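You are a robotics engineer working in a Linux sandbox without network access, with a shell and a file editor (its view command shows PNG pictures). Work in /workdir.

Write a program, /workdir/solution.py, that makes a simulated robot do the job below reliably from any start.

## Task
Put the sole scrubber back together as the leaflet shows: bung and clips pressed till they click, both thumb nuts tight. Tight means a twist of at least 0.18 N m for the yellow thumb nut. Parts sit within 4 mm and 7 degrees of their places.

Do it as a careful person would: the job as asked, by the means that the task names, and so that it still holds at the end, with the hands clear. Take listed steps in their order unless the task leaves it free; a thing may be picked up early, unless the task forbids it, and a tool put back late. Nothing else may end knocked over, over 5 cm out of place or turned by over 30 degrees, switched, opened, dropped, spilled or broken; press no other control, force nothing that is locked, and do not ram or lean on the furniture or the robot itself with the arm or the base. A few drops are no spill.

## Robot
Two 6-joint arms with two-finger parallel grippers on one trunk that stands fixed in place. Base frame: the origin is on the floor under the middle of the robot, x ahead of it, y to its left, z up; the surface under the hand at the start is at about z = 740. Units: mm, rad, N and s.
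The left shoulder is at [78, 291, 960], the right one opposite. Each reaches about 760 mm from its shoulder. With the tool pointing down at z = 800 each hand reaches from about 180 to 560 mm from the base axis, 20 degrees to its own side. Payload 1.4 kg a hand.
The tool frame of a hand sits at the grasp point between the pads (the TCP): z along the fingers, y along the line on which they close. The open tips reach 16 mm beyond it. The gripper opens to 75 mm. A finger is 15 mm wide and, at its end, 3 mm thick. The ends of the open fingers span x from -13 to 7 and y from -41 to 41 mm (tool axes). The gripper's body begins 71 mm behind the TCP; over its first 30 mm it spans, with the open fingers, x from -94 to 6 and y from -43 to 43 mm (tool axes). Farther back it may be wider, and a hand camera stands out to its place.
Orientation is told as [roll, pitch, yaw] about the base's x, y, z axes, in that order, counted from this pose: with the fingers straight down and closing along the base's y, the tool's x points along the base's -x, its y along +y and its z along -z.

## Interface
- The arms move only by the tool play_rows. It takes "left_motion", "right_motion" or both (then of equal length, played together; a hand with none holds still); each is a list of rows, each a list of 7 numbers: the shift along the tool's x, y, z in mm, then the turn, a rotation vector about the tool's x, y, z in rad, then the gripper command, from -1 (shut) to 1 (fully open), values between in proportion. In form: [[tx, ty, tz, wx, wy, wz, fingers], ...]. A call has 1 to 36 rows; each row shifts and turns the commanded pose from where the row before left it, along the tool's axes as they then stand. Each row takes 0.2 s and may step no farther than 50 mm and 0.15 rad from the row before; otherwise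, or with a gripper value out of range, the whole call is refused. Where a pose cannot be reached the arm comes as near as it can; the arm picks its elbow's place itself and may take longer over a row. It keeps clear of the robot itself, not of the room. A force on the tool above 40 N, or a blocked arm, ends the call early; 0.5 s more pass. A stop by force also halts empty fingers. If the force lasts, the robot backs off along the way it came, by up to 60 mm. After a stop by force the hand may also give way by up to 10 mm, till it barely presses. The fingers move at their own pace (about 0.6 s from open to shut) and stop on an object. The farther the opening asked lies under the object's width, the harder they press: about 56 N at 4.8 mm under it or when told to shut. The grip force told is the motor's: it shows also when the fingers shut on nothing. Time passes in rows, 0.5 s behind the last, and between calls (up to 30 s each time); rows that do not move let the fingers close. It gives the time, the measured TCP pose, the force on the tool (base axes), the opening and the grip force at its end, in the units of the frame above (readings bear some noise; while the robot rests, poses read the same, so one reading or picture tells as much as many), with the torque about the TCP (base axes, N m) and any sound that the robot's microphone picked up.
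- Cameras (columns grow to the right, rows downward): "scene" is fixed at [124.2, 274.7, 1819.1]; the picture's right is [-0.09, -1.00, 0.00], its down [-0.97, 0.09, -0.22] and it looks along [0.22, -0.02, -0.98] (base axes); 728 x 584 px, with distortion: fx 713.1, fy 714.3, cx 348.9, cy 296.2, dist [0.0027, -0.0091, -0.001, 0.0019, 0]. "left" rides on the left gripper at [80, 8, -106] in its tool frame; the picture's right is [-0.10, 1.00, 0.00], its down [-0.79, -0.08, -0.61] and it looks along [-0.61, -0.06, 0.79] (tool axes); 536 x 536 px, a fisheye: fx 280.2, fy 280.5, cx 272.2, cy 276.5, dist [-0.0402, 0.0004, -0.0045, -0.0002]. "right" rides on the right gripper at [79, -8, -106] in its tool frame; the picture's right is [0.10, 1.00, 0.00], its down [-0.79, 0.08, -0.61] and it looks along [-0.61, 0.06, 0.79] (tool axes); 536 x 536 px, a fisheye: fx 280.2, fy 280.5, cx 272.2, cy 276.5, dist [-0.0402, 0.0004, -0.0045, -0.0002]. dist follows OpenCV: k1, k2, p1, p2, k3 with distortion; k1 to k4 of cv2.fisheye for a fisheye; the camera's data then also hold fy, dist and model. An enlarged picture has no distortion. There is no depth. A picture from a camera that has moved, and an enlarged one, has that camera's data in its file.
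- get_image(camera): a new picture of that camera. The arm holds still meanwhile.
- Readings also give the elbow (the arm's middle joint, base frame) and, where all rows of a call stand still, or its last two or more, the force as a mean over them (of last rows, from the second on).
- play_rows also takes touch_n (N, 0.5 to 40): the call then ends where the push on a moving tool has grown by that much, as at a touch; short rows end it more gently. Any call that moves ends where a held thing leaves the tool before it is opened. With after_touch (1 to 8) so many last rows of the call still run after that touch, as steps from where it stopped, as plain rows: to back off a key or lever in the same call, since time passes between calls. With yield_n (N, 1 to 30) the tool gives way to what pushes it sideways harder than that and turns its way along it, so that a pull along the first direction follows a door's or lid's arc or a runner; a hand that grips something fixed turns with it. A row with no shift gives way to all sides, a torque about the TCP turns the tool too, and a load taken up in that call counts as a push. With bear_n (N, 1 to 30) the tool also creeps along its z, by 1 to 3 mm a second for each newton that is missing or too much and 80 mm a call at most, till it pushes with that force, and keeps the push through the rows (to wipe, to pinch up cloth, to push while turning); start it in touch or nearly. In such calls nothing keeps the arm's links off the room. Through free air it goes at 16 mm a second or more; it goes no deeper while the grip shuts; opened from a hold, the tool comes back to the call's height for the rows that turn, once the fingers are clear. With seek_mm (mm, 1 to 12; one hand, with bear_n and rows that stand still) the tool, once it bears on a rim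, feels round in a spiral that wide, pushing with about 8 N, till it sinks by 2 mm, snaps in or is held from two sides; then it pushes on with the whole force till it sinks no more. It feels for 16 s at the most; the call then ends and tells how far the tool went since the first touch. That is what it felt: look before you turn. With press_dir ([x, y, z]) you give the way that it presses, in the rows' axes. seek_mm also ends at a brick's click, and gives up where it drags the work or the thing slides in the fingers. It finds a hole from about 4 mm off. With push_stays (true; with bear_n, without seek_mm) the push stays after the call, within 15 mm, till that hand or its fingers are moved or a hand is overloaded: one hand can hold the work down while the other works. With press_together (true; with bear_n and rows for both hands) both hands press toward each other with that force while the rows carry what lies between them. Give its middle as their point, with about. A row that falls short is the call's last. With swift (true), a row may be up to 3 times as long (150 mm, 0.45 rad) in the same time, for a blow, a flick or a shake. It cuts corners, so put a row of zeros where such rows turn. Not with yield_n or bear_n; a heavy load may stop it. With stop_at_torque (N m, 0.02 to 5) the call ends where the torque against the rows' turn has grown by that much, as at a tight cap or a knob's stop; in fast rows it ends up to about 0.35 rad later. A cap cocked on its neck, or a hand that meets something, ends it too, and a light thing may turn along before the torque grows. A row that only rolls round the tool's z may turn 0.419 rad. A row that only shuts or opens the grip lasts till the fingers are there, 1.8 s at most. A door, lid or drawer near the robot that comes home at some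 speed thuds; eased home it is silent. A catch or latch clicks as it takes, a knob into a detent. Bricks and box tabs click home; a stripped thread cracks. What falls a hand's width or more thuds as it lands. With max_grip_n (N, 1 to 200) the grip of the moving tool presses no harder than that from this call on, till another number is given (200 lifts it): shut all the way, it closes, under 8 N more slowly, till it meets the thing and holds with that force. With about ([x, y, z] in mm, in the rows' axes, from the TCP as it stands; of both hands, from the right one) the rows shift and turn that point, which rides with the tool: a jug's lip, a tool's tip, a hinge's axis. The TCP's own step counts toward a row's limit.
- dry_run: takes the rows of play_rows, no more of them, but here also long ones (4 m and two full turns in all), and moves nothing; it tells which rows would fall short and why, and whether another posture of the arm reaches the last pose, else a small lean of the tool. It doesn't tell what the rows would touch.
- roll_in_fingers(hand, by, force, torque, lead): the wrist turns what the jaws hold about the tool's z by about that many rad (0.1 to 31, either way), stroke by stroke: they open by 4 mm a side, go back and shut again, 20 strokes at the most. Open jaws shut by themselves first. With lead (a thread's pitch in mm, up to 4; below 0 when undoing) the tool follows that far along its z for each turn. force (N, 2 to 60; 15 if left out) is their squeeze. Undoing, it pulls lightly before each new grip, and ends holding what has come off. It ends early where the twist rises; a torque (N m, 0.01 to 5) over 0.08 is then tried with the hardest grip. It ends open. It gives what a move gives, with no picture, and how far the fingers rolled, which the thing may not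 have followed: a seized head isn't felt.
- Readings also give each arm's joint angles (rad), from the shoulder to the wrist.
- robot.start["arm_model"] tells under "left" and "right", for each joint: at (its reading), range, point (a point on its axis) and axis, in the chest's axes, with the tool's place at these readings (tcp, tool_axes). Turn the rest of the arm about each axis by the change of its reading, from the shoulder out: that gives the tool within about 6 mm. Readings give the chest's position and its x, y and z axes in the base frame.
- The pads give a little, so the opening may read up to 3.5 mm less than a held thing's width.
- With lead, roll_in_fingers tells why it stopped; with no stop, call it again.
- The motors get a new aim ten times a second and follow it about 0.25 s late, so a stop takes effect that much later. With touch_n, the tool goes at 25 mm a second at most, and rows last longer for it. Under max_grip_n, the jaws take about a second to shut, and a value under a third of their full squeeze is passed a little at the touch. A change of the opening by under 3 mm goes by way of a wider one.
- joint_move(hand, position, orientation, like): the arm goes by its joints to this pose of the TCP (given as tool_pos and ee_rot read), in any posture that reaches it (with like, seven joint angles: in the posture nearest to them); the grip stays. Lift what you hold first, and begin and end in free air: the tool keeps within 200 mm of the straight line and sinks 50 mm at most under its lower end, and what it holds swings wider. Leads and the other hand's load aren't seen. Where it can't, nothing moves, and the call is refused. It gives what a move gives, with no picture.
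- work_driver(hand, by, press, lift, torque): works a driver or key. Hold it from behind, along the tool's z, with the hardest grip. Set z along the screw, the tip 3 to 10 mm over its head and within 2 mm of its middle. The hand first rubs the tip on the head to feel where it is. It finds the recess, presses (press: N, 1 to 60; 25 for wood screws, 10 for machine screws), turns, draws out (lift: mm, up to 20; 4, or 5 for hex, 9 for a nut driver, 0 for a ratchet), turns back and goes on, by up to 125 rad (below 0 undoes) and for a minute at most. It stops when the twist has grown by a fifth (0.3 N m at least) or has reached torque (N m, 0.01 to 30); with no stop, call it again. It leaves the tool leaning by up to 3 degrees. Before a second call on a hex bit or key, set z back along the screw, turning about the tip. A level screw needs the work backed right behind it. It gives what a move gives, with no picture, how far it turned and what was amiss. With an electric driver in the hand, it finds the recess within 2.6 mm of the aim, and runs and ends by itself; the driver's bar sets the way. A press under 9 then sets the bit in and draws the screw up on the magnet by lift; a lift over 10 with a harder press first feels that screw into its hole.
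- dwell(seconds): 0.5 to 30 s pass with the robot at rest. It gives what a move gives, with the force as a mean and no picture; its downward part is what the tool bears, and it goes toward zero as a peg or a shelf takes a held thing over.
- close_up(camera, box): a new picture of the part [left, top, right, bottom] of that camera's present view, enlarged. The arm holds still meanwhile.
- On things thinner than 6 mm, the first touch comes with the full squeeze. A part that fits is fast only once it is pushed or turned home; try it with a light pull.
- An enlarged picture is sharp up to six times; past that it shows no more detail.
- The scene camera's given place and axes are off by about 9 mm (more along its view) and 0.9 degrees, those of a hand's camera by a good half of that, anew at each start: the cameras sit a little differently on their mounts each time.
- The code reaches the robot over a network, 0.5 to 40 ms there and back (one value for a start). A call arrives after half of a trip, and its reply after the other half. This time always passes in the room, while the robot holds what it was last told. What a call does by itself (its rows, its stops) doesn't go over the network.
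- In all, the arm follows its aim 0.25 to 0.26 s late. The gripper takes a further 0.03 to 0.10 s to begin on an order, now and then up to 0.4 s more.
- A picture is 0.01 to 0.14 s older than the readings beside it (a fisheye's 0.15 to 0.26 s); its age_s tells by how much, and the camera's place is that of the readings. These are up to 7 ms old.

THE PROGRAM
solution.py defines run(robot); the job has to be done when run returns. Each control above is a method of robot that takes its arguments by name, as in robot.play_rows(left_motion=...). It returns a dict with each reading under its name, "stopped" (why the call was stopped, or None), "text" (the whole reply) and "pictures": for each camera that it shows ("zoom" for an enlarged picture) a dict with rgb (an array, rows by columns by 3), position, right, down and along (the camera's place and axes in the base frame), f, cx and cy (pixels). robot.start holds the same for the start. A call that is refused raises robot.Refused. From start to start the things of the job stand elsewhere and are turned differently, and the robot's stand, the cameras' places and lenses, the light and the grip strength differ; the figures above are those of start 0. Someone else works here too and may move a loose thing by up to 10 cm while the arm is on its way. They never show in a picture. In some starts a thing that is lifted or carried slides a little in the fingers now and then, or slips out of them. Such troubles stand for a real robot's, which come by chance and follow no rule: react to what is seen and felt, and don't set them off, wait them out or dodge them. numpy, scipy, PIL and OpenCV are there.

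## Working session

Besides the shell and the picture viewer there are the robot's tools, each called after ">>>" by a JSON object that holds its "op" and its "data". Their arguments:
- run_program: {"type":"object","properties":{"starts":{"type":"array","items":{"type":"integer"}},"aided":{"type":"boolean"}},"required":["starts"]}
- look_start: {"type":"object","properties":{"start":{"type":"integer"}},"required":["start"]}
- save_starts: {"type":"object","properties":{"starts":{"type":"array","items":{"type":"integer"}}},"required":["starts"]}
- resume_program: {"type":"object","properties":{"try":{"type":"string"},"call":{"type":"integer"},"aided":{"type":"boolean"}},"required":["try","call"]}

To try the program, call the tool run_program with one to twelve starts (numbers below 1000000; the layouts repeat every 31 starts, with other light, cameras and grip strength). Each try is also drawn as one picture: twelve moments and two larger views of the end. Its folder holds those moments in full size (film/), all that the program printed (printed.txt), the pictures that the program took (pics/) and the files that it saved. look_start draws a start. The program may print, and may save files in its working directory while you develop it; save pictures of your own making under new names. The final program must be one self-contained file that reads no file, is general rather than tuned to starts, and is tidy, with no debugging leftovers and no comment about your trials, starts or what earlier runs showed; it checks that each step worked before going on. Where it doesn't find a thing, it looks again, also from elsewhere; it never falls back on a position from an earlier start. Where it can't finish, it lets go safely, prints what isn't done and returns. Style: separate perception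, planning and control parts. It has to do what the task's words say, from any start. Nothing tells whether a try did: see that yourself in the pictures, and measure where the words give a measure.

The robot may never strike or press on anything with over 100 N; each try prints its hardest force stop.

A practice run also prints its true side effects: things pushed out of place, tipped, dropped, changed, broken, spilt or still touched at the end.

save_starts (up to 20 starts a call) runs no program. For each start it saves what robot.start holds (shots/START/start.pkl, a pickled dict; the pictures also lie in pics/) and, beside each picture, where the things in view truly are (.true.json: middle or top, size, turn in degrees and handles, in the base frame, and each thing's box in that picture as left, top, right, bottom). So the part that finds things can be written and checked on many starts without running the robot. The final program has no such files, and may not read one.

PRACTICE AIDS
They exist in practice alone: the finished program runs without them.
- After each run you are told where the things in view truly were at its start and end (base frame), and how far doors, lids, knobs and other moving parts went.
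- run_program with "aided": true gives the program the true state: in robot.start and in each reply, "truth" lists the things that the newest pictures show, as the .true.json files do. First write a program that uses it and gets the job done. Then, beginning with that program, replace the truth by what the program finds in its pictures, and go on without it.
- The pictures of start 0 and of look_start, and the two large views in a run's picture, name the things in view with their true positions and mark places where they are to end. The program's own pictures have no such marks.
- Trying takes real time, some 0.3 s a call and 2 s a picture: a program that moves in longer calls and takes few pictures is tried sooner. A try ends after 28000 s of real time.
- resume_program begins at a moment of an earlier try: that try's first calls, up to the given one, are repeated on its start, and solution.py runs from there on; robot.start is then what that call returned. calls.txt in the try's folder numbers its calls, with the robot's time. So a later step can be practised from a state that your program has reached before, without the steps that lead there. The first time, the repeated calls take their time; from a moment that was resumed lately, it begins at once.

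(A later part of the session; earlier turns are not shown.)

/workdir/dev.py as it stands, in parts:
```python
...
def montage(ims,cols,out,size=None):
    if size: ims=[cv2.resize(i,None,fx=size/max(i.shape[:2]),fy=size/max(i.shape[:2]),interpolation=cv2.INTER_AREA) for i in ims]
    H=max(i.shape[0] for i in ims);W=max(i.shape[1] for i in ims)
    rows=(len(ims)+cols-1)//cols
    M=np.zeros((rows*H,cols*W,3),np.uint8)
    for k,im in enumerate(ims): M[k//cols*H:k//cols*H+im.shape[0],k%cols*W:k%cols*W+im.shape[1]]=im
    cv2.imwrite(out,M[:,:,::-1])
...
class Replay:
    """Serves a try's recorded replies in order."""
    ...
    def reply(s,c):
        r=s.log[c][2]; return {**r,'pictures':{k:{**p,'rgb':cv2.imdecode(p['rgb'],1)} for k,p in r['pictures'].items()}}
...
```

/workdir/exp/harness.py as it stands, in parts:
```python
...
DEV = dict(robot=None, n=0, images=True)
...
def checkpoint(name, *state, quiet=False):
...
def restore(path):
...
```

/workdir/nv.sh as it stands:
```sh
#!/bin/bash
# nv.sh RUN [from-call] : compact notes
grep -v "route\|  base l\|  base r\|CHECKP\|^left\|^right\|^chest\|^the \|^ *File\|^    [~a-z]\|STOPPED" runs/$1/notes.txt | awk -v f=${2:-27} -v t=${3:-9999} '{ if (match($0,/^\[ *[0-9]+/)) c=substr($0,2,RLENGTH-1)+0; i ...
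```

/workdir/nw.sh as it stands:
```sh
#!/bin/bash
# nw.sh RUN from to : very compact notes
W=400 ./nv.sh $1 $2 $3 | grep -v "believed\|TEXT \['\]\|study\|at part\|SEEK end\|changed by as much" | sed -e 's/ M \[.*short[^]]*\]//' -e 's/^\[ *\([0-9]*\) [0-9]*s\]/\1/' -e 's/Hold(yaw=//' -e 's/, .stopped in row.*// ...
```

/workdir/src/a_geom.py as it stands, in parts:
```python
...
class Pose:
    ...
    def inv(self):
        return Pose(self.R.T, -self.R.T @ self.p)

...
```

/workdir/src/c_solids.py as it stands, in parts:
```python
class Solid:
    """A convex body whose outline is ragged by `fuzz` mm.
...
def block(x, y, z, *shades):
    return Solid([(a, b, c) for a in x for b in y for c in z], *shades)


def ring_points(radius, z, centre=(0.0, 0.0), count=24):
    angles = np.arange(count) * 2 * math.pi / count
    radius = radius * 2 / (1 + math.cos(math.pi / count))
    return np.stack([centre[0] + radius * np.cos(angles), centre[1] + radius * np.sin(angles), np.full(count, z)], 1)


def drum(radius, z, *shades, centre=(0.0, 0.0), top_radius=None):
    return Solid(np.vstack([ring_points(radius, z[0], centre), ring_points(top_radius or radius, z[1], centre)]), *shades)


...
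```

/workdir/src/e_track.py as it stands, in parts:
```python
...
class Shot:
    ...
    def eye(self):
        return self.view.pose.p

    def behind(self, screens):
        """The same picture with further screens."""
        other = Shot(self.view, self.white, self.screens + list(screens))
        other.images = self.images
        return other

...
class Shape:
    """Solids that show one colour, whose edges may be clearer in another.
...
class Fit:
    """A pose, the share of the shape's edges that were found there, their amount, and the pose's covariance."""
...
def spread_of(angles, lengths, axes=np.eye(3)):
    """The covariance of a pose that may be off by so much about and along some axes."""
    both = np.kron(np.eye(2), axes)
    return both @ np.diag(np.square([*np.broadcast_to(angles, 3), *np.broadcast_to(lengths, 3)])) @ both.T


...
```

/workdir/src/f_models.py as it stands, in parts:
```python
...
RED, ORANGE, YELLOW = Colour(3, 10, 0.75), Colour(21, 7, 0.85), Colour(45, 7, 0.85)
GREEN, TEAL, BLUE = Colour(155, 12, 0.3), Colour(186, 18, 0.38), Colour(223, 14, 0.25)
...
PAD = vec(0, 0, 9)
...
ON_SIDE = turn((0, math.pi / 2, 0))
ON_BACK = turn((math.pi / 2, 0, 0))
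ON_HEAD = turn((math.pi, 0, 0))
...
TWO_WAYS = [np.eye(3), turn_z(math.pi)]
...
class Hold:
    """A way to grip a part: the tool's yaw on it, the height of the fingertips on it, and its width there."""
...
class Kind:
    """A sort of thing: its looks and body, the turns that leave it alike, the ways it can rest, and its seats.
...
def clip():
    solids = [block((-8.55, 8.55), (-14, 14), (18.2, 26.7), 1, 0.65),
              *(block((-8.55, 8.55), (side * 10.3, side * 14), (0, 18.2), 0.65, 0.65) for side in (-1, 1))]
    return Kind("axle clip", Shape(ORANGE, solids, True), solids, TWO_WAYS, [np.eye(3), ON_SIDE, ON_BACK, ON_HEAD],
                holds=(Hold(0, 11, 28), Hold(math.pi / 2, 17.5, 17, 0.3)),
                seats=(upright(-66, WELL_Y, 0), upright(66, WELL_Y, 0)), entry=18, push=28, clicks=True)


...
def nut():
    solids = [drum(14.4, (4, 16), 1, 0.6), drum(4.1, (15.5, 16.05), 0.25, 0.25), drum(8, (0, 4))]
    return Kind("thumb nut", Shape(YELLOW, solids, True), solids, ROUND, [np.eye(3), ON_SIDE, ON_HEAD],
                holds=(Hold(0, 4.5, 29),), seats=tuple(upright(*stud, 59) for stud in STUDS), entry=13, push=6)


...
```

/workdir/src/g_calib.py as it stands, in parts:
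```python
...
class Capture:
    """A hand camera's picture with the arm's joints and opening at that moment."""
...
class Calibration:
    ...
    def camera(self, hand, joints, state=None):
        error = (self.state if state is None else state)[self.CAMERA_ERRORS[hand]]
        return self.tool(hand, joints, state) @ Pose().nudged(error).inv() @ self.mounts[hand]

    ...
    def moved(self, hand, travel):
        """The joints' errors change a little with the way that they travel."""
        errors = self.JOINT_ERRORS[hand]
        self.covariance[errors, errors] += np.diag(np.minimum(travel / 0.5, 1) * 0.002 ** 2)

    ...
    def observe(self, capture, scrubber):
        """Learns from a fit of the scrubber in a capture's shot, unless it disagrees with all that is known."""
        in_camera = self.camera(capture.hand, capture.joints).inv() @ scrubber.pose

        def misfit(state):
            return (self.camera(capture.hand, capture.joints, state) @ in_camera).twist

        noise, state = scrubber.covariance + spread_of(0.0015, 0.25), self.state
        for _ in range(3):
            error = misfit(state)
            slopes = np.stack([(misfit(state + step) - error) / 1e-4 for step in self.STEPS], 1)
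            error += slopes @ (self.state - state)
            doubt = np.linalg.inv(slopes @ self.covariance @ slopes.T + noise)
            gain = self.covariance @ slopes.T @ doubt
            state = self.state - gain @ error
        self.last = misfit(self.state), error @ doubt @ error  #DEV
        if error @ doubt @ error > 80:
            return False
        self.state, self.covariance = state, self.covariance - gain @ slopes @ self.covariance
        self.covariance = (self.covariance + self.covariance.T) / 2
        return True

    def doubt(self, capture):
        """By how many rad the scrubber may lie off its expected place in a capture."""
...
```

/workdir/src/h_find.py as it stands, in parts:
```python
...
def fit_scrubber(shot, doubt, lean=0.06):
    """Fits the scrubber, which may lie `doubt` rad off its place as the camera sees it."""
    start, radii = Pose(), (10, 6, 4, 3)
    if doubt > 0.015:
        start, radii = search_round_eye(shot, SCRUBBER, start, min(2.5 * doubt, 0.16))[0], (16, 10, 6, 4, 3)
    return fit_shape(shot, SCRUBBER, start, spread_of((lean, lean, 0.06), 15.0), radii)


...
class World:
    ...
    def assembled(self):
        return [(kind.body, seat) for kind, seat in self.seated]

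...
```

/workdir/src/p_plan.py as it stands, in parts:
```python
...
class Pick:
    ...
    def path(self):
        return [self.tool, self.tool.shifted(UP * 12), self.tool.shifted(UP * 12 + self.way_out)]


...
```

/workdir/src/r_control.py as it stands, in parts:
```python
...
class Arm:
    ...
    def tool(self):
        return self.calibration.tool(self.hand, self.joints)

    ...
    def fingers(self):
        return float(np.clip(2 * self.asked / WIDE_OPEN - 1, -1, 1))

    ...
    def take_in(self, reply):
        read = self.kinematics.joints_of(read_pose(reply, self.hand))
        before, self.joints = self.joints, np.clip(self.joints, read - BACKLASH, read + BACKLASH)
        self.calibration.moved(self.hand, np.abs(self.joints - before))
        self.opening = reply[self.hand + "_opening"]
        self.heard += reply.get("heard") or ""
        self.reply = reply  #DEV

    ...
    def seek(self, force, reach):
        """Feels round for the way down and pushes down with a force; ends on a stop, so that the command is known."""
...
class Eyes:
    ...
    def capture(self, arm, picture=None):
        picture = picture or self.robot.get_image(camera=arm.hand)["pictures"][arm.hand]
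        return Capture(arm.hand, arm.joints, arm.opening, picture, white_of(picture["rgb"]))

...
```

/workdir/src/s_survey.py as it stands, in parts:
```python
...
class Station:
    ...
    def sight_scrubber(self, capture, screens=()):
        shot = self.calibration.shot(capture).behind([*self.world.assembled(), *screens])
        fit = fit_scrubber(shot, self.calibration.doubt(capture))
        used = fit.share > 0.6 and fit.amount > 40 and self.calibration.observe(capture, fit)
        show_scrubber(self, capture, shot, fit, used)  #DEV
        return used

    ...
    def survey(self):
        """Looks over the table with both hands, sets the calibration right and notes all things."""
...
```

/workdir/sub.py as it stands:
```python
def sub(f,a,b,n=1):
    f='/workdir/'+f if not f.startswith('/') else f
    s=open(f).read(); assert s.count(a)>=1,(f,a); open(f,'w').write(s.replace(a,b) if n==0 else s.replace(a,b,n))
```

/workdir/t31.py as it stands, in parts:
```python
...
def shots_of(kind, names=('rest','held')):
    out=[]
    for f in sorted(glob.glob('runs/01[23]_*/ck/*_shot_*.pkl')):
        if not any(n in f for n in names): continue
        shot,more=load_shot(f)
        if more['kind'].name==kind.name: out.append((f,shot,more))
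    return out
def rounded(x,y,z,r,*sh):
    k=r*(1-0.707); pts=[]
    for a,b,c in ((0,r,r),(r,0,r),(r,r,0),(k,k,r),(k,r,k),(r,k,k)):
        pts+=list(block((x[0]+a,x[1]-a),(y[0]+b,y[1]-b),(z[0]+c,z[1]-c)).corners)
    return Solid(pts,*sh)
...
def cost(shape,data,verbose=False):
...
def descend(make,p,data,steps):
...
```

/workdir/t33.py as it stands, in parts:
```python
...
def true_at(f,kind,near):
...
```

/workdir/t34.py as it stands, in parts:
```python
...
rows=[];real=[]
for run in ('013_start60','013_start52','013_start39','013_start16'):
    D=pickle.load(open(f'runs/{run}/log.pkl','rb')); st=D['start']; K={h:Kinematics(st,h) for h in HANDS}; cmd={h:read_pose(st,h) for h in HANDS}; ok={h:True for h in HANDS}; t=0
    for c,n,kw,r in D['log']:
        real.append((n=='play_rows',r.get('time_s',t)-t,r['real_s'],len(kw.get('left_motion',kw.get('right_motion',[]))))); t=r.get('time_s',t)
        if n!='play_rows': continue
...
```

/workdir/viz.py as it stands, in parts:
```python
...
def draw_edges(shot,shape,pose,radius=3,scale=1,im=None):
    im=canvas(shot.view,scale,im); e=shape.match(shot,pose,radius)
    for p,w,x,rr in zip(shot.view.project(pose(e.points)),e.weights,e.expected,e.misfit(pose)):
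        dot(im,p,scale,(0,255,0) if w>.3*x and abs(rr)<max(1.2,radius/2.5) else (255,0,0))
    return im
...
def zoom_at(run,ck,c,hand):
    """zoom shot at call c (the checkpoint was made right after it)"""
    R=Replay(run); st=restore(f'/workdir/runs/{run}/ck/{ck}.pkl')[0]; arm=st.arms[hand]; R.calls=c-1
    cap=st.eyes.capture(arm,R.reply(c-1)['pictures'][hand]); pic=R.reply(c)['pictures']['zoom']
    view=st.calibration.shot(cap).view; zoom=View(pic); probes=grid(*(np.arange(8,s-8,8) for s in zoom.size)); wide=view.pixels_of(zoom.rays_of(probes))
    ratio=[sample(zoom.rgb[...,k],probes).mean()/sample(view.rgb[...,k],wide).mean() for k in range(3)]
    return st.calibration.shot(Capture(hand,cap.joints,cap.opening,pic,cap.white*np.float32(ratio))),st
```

```bash
cd /workdir && cat > t35.py <<'E'
from viz import *
out={}
for run in sorted(os.listdir('runs')):
    if not run.startswith('013'): continue
    R=Replay(run); ck=glob.glob(f'runs/{run}/ck/*survey.pkl')[0]; c0=int(os.path.basename(ck)[:3]); st=restore(ck)[0]
    seq=[]; cal0=copy.deepcopy(st.calibration); cks={int(os.path.basename(f)[:3]):f for f in glob.glob(f'runs/{run}/ck/*done.pkl')}
    for c in sorted(R.log):
        if c<=c0 or run in('013_start2','013_start16') and c>72: continue
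        n,kw,r=R.log[c]
        if c in cks: st.world=restore(cks[c])[0].world
        if n=='play_rows':
            h='left' if 'left_motion' in kw else 'right'; a=st.arms[h]; b=a.joints; a.take_in(r); seq.append(('move',h,np.abs(a.joints-b)))
        if n=='get_image' and kw['camera']!='scene':
            a=st.arms[kw['camera']]; cap=st.eyes.capture(a,R.reply(c)['pictures'][a.hand])
            shot=st.calibration.shot(cap).behind(st.world.assembled()); fit=fit_scrubber(shot,st.calibration.doubt(cap))
            if fit.share>0.6 and fit.amount>15:
                seq.append(('see',a.hand,a.joints,shot.view.pose.inv()@fit.pose,fit.covariance,fit.amount,fit.share,c))
                if fit.amount>40: st.calibration.observe(cap,fit)
    out[run]=(cal0,seq); print(run,sum(s[0]=='see' for s in seq))
DEV['robot'].calls=0; os.chdir('tmp'); checkpoint('seqs',out,quiet=True)
E
time python3 t35.py
cat > t36.py <<'E'
from viz import *
DEV['robot']=None; out=restore('tmp/ck/000_seqs.pkl')[0]
def trial(q,floor=0.25,ang=0.0015,verbose=False,full=0.5):
    chis=[];res=[];pre=[]
    for run,(cal0,seq) in out.items():
        cal=copy.deepcopy(cal0)
        for s in seq:
            if s[0]=='move':
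                e=cal.JOINT_ERRORS[s[1]]; cal.covariance[e,e]+=np.diag(np.minimum(s[2]/full,1)*np.square(q))
            else:
                _,h,j,inc,cov,amount,share,c=s; cam=cal.camera(h,j); pad=cal.tool(h,j)(PAD)
                before=(cam@inc)(pad)-pad
                ok=cal.observe(Capture(h,j,0,None,None),Fit(cam@inc,share,amount,cov+spread_of(ang,floor)*1-spread_of(0.0015,0.25)))
                after=(cal.camera(h,j)@inc)(pad)-pad
                if amount>100: chis.append(cal.last[1]); res.append(after); pre.append(before)
                if verbose and (np.linalg.norm(after)>1 or amount<60): print(run,c,h,round(amount),round(share,2),ok,before,after,round(cal.last[1],1))
    print(q,floor,ang,'chi mean %.1f max %.1f'%(np.mean(chis),np.max(chis)),'before',np.sqrt(np.mean(np.square(pre),0)),'after',np.sqrt(np.mean(np.square(res),0)),np.abs(res).max().round(2))
if __name__=='__main__':
    trial(0.002,verbose=True)
    for q in (0.003,0.004,0.006): trial(q)
    trial(0.004,0.15,0.001)
E
python3 t36.py
```

```text
Traceback (most recent call last):
  File "/workdir/t35.py", line 10, in <module>
    if c in cks: st.world=restore(cks[c])[0].world
                          ^^^^^^^^^^^^^^^^^^^^^^^^
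AttributeError: 'Shot' object has no attribute 'world'

real	0m1.149s
user	0m1.251s
sys	0m0.095s
Traceback (most recent call last):
  File "/workdir/t36.py", line 2, in <module>
    DEV['robot']=None; out=restore('tmp/ck/000_seqs.pkl')[0]
                           ~~~~~~~^^^^^^^^^^^^^^^^^^^^^^^
  File "/workdir/exp/harness.py", line 135, in restore
    return U(open(path, "rb")).load()
             ~~~~^^^^^^^^^^^^
FileNotFoundError: [Errno 2] No such file or directory: 'tmp/ck/000_seqs.pkl'
```

```bash
cd /workdir && sed -i "s#ck/\*done.pkl#ck/???_done.pkl#" t35.py && python3 t35.py && python3 t36.py
```

```text
013_start16 4
013_start2 6
013_start39 8
013_start49 8
013_start52 13
013_start60 16
013_start39 28 left 39 0.95 True [-1.99 -0.59 -2.93] [-0.9   0.79 -1.9 ] 7.0
013_start49 28 left 17 0.99 True [-0.61 -0.72 -1.15] [-0.4  -0.11 -0.3 ] 0.9
013_start49 52 left 38 0.94 True [-0.7  -0.58  0.87] [-0.42 -0.65  0.52] 1.2
013_start49 86 left 117 0.72 True [-1.5  -0.28  0.21] [-1.44  0.08  0.21] 2.9
013_start52 28 left 44 0.97 True [-0.94  0.72 -0.83] [-0.59  0.79 -0.59] 0.9
013_start52 75 right 138 0.81 True [ 2.24  3.65 -1.73] [ 0.15  0.37 -1.  ] 16.0
013_start52 101 right 52 0.83 True [ 0.95 -1.68 -0.2 ] [-0.19 -0.28  0.62] 4.2
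013_start52 112 right 358 0.97 True [-3.36 -2.43  1.24] [-1.1  -0.33 -0.26] 19.9
013_start52 127 right 67 0.68 True [ 3.62 -2.34 -0.3 ] [ 1.74 -1.46  1.3 ] 7.1
013_start60 28 left 61 0.98 True [-2.55  1.4  -1.52] [-0.57 -0.28 -1.12] 9.0
013_start60 52 left 36 0.98 True [ 1.66 -1.58 -3.07] [ 1.64 -1.07 -2.5 ] 2.3
013_start60 98 left 63 0.81 True [ 0.47  1.73 -0.58] [ 1.03  0.66 -0.61] 4.1
0.002 0.25 0.0015 chi mean 4.2 max 19.9 before [1.12 0.89 0.91] after [0.4  0.28 0.32] 1.44
0.003 0.25 0.0015 chi mean 3.1 max 12.7 before [1.18 0.9  0.95] after [0.36 0.24 0.29] 1.38
0.004 0.25 0.0015 chi mean 2.5 max 12.2 before [1.22 0.9  0.97] after [0.33 0.22 0.28] 1.34
0.006 0.25 0.0015 chi mean 1.7 max 10.1 before [1.25 0.91 0.98] after [0.29 0.18 0.24] 1.3
0.004 0.15 0.001 chi mean 2.8 max 18.3 before [1.23 0.9  0.98] after [0.32 0.2  0.27] 1.34
```

```bash
cd /workdir && ./nw.sh 013_start60 36 48; ./nw.sh 012_start29 36 48; ./nw.sh 013_start49 46 95 | head -24;  ./nw.sh 013_start16 34 48
```

```text
37 held drain bung share 0.42 amount 22 [-0.01 -0.01 -0. ] [-0.58 0.62 -0.22]
37 TRUE [ -1.6 -41.36 32.76] yaw -9 tilt 2 [834.0, 857.0]
41 settled off [ 0.32 -0.23 10.33] rot [-0. 0.01 0.02] F [-0.7, -0.8, -0.2] 
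42 entered off [0.29 0.23 4.43] rot [ 0.13 -0.07 0.02] F [-1.2, 0.6, 4.2] 
43 lowered off [0.18 0.32 3.74] rot [ 0.22 -0.08 0.02] F [-0.9, 0.4, 5.0] 
44 TEXT ['went: [0.2, -0.2, -5.2]', 'heard: snap'
44 sought off [ 0.42 0.78 -1.32] rot [-0. 0.07 0.02] F [-0.3, -0.8, 0.1] snap
45 relaxed off [ 0.61 1.1 -1.22] rot [0.03 0.06 0. ] F [-1.5, 0.7, 0.5] snap
38 held drain bung share 0.54 amount 29 [-0.01 -0.01 -0. ] [-0.49 0.7 0.26]
38 TRUE [ -0.73 -41.54 32.43] [381.0, 89.0, 845.0] yaw -6.582800490867257 tilt 1 [834.0, 856.0]
40 settled off [-0.37 -0.3 11.4 ] rot [ 0.18 -0.15 0.01] F [-0.1, -0.7, 1.7] 
41 entered off [-1.18 -1.87 5.73] rot [-0.32 0.13 0.33] F [-0.5, 0.7, 6.8] 
42 TEXT ['went: [2.0, -0.6, -6.7]', 'heard: snap'
42 sought off [-0.19 0.83 -0.88] rot [ 0.9 -1. -0.21] F [0.0, -0.7, 0.0] snap
43 relaxed off [-0.07 1. -0.84] rot [ 0.93 -1.02 -0.21] F [-0.2, 0.9, 1.0] snap
48 done drain bung share 0.97 amount 90 [ 0.95 -1.17 -3.41] [-0.78 -0.09 -0.93]
48 TRUE [ -1.72 -41.48 -48.83] [381.0, 90.0, 764.0] yaw -6.595789146537015 tilt 1 [753.0, 776.0]
48 PLAN sieve left 15 26.0 0.1 1.5707963267948966, tips=5, width=6, cost=0.0)
50 done roller brush share 0.74 amount 81 [ 0. 0.01 -0.14] [-0.03 0.21 0.26]
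50 TRUE [ 6.49 -32.6 8.23] yaw -1 tilt 11 [792.0, 848.0]
50 PLAN axle clip left 15 48.0 0.09 0, tips=11, width=28, cost=0.0)
52 PLAN axle clip left 45 48.0 0.04 0, tips=11, width=28, cost=0.0)
55 rest axle clip share 0.66 amount 127 [-0.03 -0.06 4.94] [0.47 2.66 1.13]
58 gripped 26.9 of 28 [-0.5 -0.82 -0.17] 54.6
63 held axle clip share 0.55 amount 69 [-0.35 18.88 -0.21] [-4.94 -0.46 -4.41]
63 TRUE [-62.84 -34.24 42.64] yaw -1 tilt 2 [839.0, 867.0]
67 settled off [ 0.4 0.38 21.56] rot [-0.17 -0.02 0.08] F [0.6, 0.7, -0.9] 
68 entered off [-1.12 0.3 9.78] rot [ 0.22 0.06 -0.07] F [1.5, 0.1, 1.0] 
69 lowered off [-1.09 0.39 0.26] rot [0.44 0.02 0. ] F [-0.5, -0.2, 3.1] 
70 TEXT ['went: [0.1, 1.1, -0.7]']
71 sought off [2.57 1.11 3.24] rot [ 2.16 -7.73 -1.63] F [-0.5, 0.6, 0.8] 
72 relaxed off [2.36 1.33 2.89] rot [ 2.23 -7.63 -1.61] F [1.5, 0.6, 0.1] 
72 TRUE [-58.82 -32.28 17.64] yaw -4 tilt 29 [812.0, 845.0]
75 held axle clip share 0.62 amount 77 [ 0.04 10.41 -0.34] [-1.41 -0.09 1.8 ]
79 settled off [-0.45 -2.42 20.78] rot [-0.99 0.06 0.26] F [-0.7, -0.2, 0.8] 
80 entered off [-1.79 -0.5 6.84] rot [0.29 0.88 0.19] F [-0.1, -0.6, 1.2] 
81 lowered off [0.17 0.6 1.24] rot [ 0.81 -0.06 0.06] F [-2.2, -0.7, 5.4] 
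82 TEXT ['went: [-0.3, 1.3, -0.3]']
83 sought off [1.06 1.06 5.64] rot [ 4.01 -7.39 -3.15] F [1.9, 0.5, 1.2] 
84 relaxed off [1.63 1.52 4.26] rot [ 3.65 -7.73 -2.68] F [3.4, 1.0, -1.1] 
84 TRUE [-59.75 -32.23 18.4 ] yaw -7 tilt 40 [812.0, 846.0]
87 held axle clip share 0.63 amount 77 [-0.05 -0.01 0.02] [ 0.09 -0.02 0.05]
38 held side brush share 0.41 amount 86 [-0.02 -0.03 -0. ] [-0.34 0.02 -0.36]
38 TRUE [ 88.17 41.45 116.32] yaw 211 tilt 0 [900.0, 956.0]
40 settled off [ 0.38 -0.26 71.6 ] rot [-0.01 -0.09 0.02] F [0.0, 0.0, 0.6] 
41 entered off [-0.28 -2.04 56.37] rot [-0.98 0.06 -0.05] F [1.4, -0.4, 0.0] 
42 lowered off [-0. -0.4 -0.93] rot [-0.3 -0.09 -0.11] F [-0.1, -0.8, 4.1] 
43 relaxed off [ 0.22 -0.11 -0.41] rot [-0.28 -0.14 -0.16] F [-1.0, 0.1, 0.5] 
48 done side brush share 0.52 amount 79 [-0.01 -0. -1.05] [ 0.06 -0.12 -0.05]
48 TRUE [90.21 43.46 31.4 ] yaw 210 tilt 0 [816.0, 871.0]
48 PLAN thumb nut left 30 49.0 0.39 0, tips=4.5, width=29, cost=0.0)
```

```bash
cd /workdir
python3 - <<'E'
from sub import sub
# models
sub('src/c_solids.py','''def ring_points(''','''def rounded(x, y, z, radius, *shades):
    insets = radius * np.vstack([1 - np.eye(3), 0.29 + 0.71 * np.eye(3)])
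    return Solid(np.vstack([block(*np.add((x, y, z), np.outer(inset, (1, -1)))).corners for inset in insets]), *shades)


def ring_points(''')
sub('src/f_models.py','''    solids = [block((-8.55, 8.55), (-14, 14), (18.2, 26.7), 1, 0.65),
              *(block((-8.55, 8.55), (side * 10.3, side * 14), (0, 18.2), 0.65, 0.65) for side in (-1, 1))]
    return Kind("axle clip", Shape(ORANGE, solids, True), solids, TWO_WAYS, [np.eye(3), ON_SIDE, ON_BACK, ON_HEAD],''','''    bridge = (-8.6, 8.6), (-14, 14), (18.4, 27.1)
    legs = [block((-8.5, 8.5), (side * 10.15, side * 13.9), (0, 19.6), 0.8, 0.8) for side in (-1, 1)]
    return Kind("axle clip", Shape(ORANGE, [rounded(*bridge, 1.25, 1, 0.8), *legs], True), [block(*bridge), *legs], TWO_WAYS,
                [np.eye(3), ON_SIDE, ON_BACK, ON_HEAD],''')
sub('src/f_models.py','''drum(14.4, (4, 16), 1, 0.6), drum(4.1, (15.5, 16.05), 0.25, 0.25), drum(8, (0, 4))]''','''drum(15, (5, 16), 1, 0.6), drum(4.3, (15.5, 16.05), 0.25, 0.25), drum(9, (0, 5), 0.6, 0.6)]''')
sub('src/f_models.py','Hold(0, 4.5, 29)','Hold(0, 4.5, 30)')
sub('src/g_calib.py','* 0.002 ** 2','* 0.0035 ** 2')
sub('src/g_calib.py','spread_of(0.0015, 0.25)','spread_of(0.0012, 0.2)')
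sub('src/s_survey.py','used = fit.share > 0.6 and fit.amount > 40 and','used = fit.share > 0.6 and fit.amount > (15 if fit.share > 0.8 else 40) and')
E
cat > t37.py <<'E'
from t33 import *
def bottle_shape(p):
    return Shape(GREEN,[drum(17,(0,p['a']),0.7,0.7),drum(p['lr'],(p['a'],p['b']),0.3,0.3),drum(17,(p['b'],p['c']),1,1),drum(17,(p['c'],p['d']),1,1,top_radius=p['tr']),drum(p['cr'],(p['d'],p['h']-1),0.3,0.3),drum(p['cr'],(p['h']-1,p['h']),0.3,0.3,top_radius=p['cr']-1)],True)
data=[d for d in shots_of(BOTTLE,('rest','held','done')) if not any(k in d[0] for k in('087','099'))]
p=descend(bottle_shape,dict(a=2.2,b=56.6,c=58.2,d=69.2,tr=11.4,cr=11.3,h=85,lr=17.1),data,(0.4,0.2,0.1)); cost(bottle_shape(p),data,True)
ims=[]
for f,shot,m in data:
    ims.append(draw_edges(shot,bottle_shape(p),m['start']))
    mid=m['start'](BOTTLE.middle); print(mid-true_at(f,BOTTLE,mid)[0])
montage(ims,5,'tmp/a.png',380)
E
time python3 t37.py
```

```text
0.4 {'a': 3.0, 'b': 56.2, 'c': 58.2, 'd': 69.2, 'tr': 11.4, 'cr': 11.3, 'h': 84.6, 'lr': 17.1} 0.729
0.2 {'a': 2.6, 'b': 56.2, 'c': 58.0, 'd': 69.2, 'tr': 11.2, 'cr': 11.3, 'h': 84.4, 'lr': 17.1} 0.698
0.1 {'a': 2.8, 'b': 56.3, 'c': 58.0, 'd': 69.2, 'tr': 11.3, 'cr': 11.3, 'h': 84.3, 'lr': 17.1} 0.683
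013_start39/ck/065_shot_rest.pkl share 0.84 c 0.47 lean [-0.21 -0.13 -1.27] z -70.1 vs old [ 0.13 -0.26  0.03]
013_start39/ck/076_shot_held.pkl share 0.79 c 0.63 lean [ 0.05  0.47 -0.15] z 35.1 vs old [-0.21  0.34 -0.73]
013_start52/ck/128_shot_rest.pkl share 0.71 c 0.84 lean [ 0.36  0.5  -2.04] z -69.9 vs old [ 0.07 -0.14  0.4 ]
013_start52/ck/137_shot_held.pkl share 0.72 c 0.78 lean [ 0.5   0.62 -0.44] z 37.3 vs old [-0.01 -0.06  0.33]
013_start52/ck/148_shot_done.pkl share 0.75 c 0.70 lean [0.34 0.03 1.11] z 1.5 vs old [ 0.82 -0.55  1.43]
[-1.26 -2.03  2.38]
[-1.49 -0.59  2.64]
[ 0.04 -1.03  2.58]
[-0.03  0.37  0.84]
[ 0.29 -0.2   2.  ]
real	0m31.065s
user	0m30.976s
sys	0m0.224s
```

```bash
cd /workdir; ls; wc -l src/*.py exp/*.py
```

```text
ba.py
build.py
bundle.py
dev.py
exp
mkck.py
mont.py
nv.sh
nw.sh
pics
runs
shots
solution.py
src
start0
sub.py
t1.py
t10.py
t11.py
t12.py
t13.py
t14.py
t15.py
t16.py
t17.py
t18.py
t19.py
t2.py
t20.py
t21.py
t22.py
t23.py
t24.py
t25.py
t26.py
t27.py
t28.py
t29.py
t3.py
t30.py
t31.py
t32.py
t33.py
t34.py
t35.py
t36.py
t37.py
t4.py
t5.py
t6.py
t7.py
t8.py
t9.py
tmp
viz.py
   175 src/a_geom.py
    63 src/b_arm.py
    96 src/c_solids.py
   325 src/e_track.py
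   201 src/f_models.py
   133 src/g_calib.py
   225 src/h_find.py
   226 src/p_plan.py
   202 src/r_control.py
   118 src/s_survey.py
   134 src/t_handle.py
    23 exp/common.py
    49 exp/e1.py
    53 exp/e2.py
    44 exp/e3.py
   170 exp/harness.py
    13 exp/m1.py
    50 exp/m2.py
    39 exp/m3.py
    84 exp/m4.py
   138 exp/m5.py
  2561 total
```

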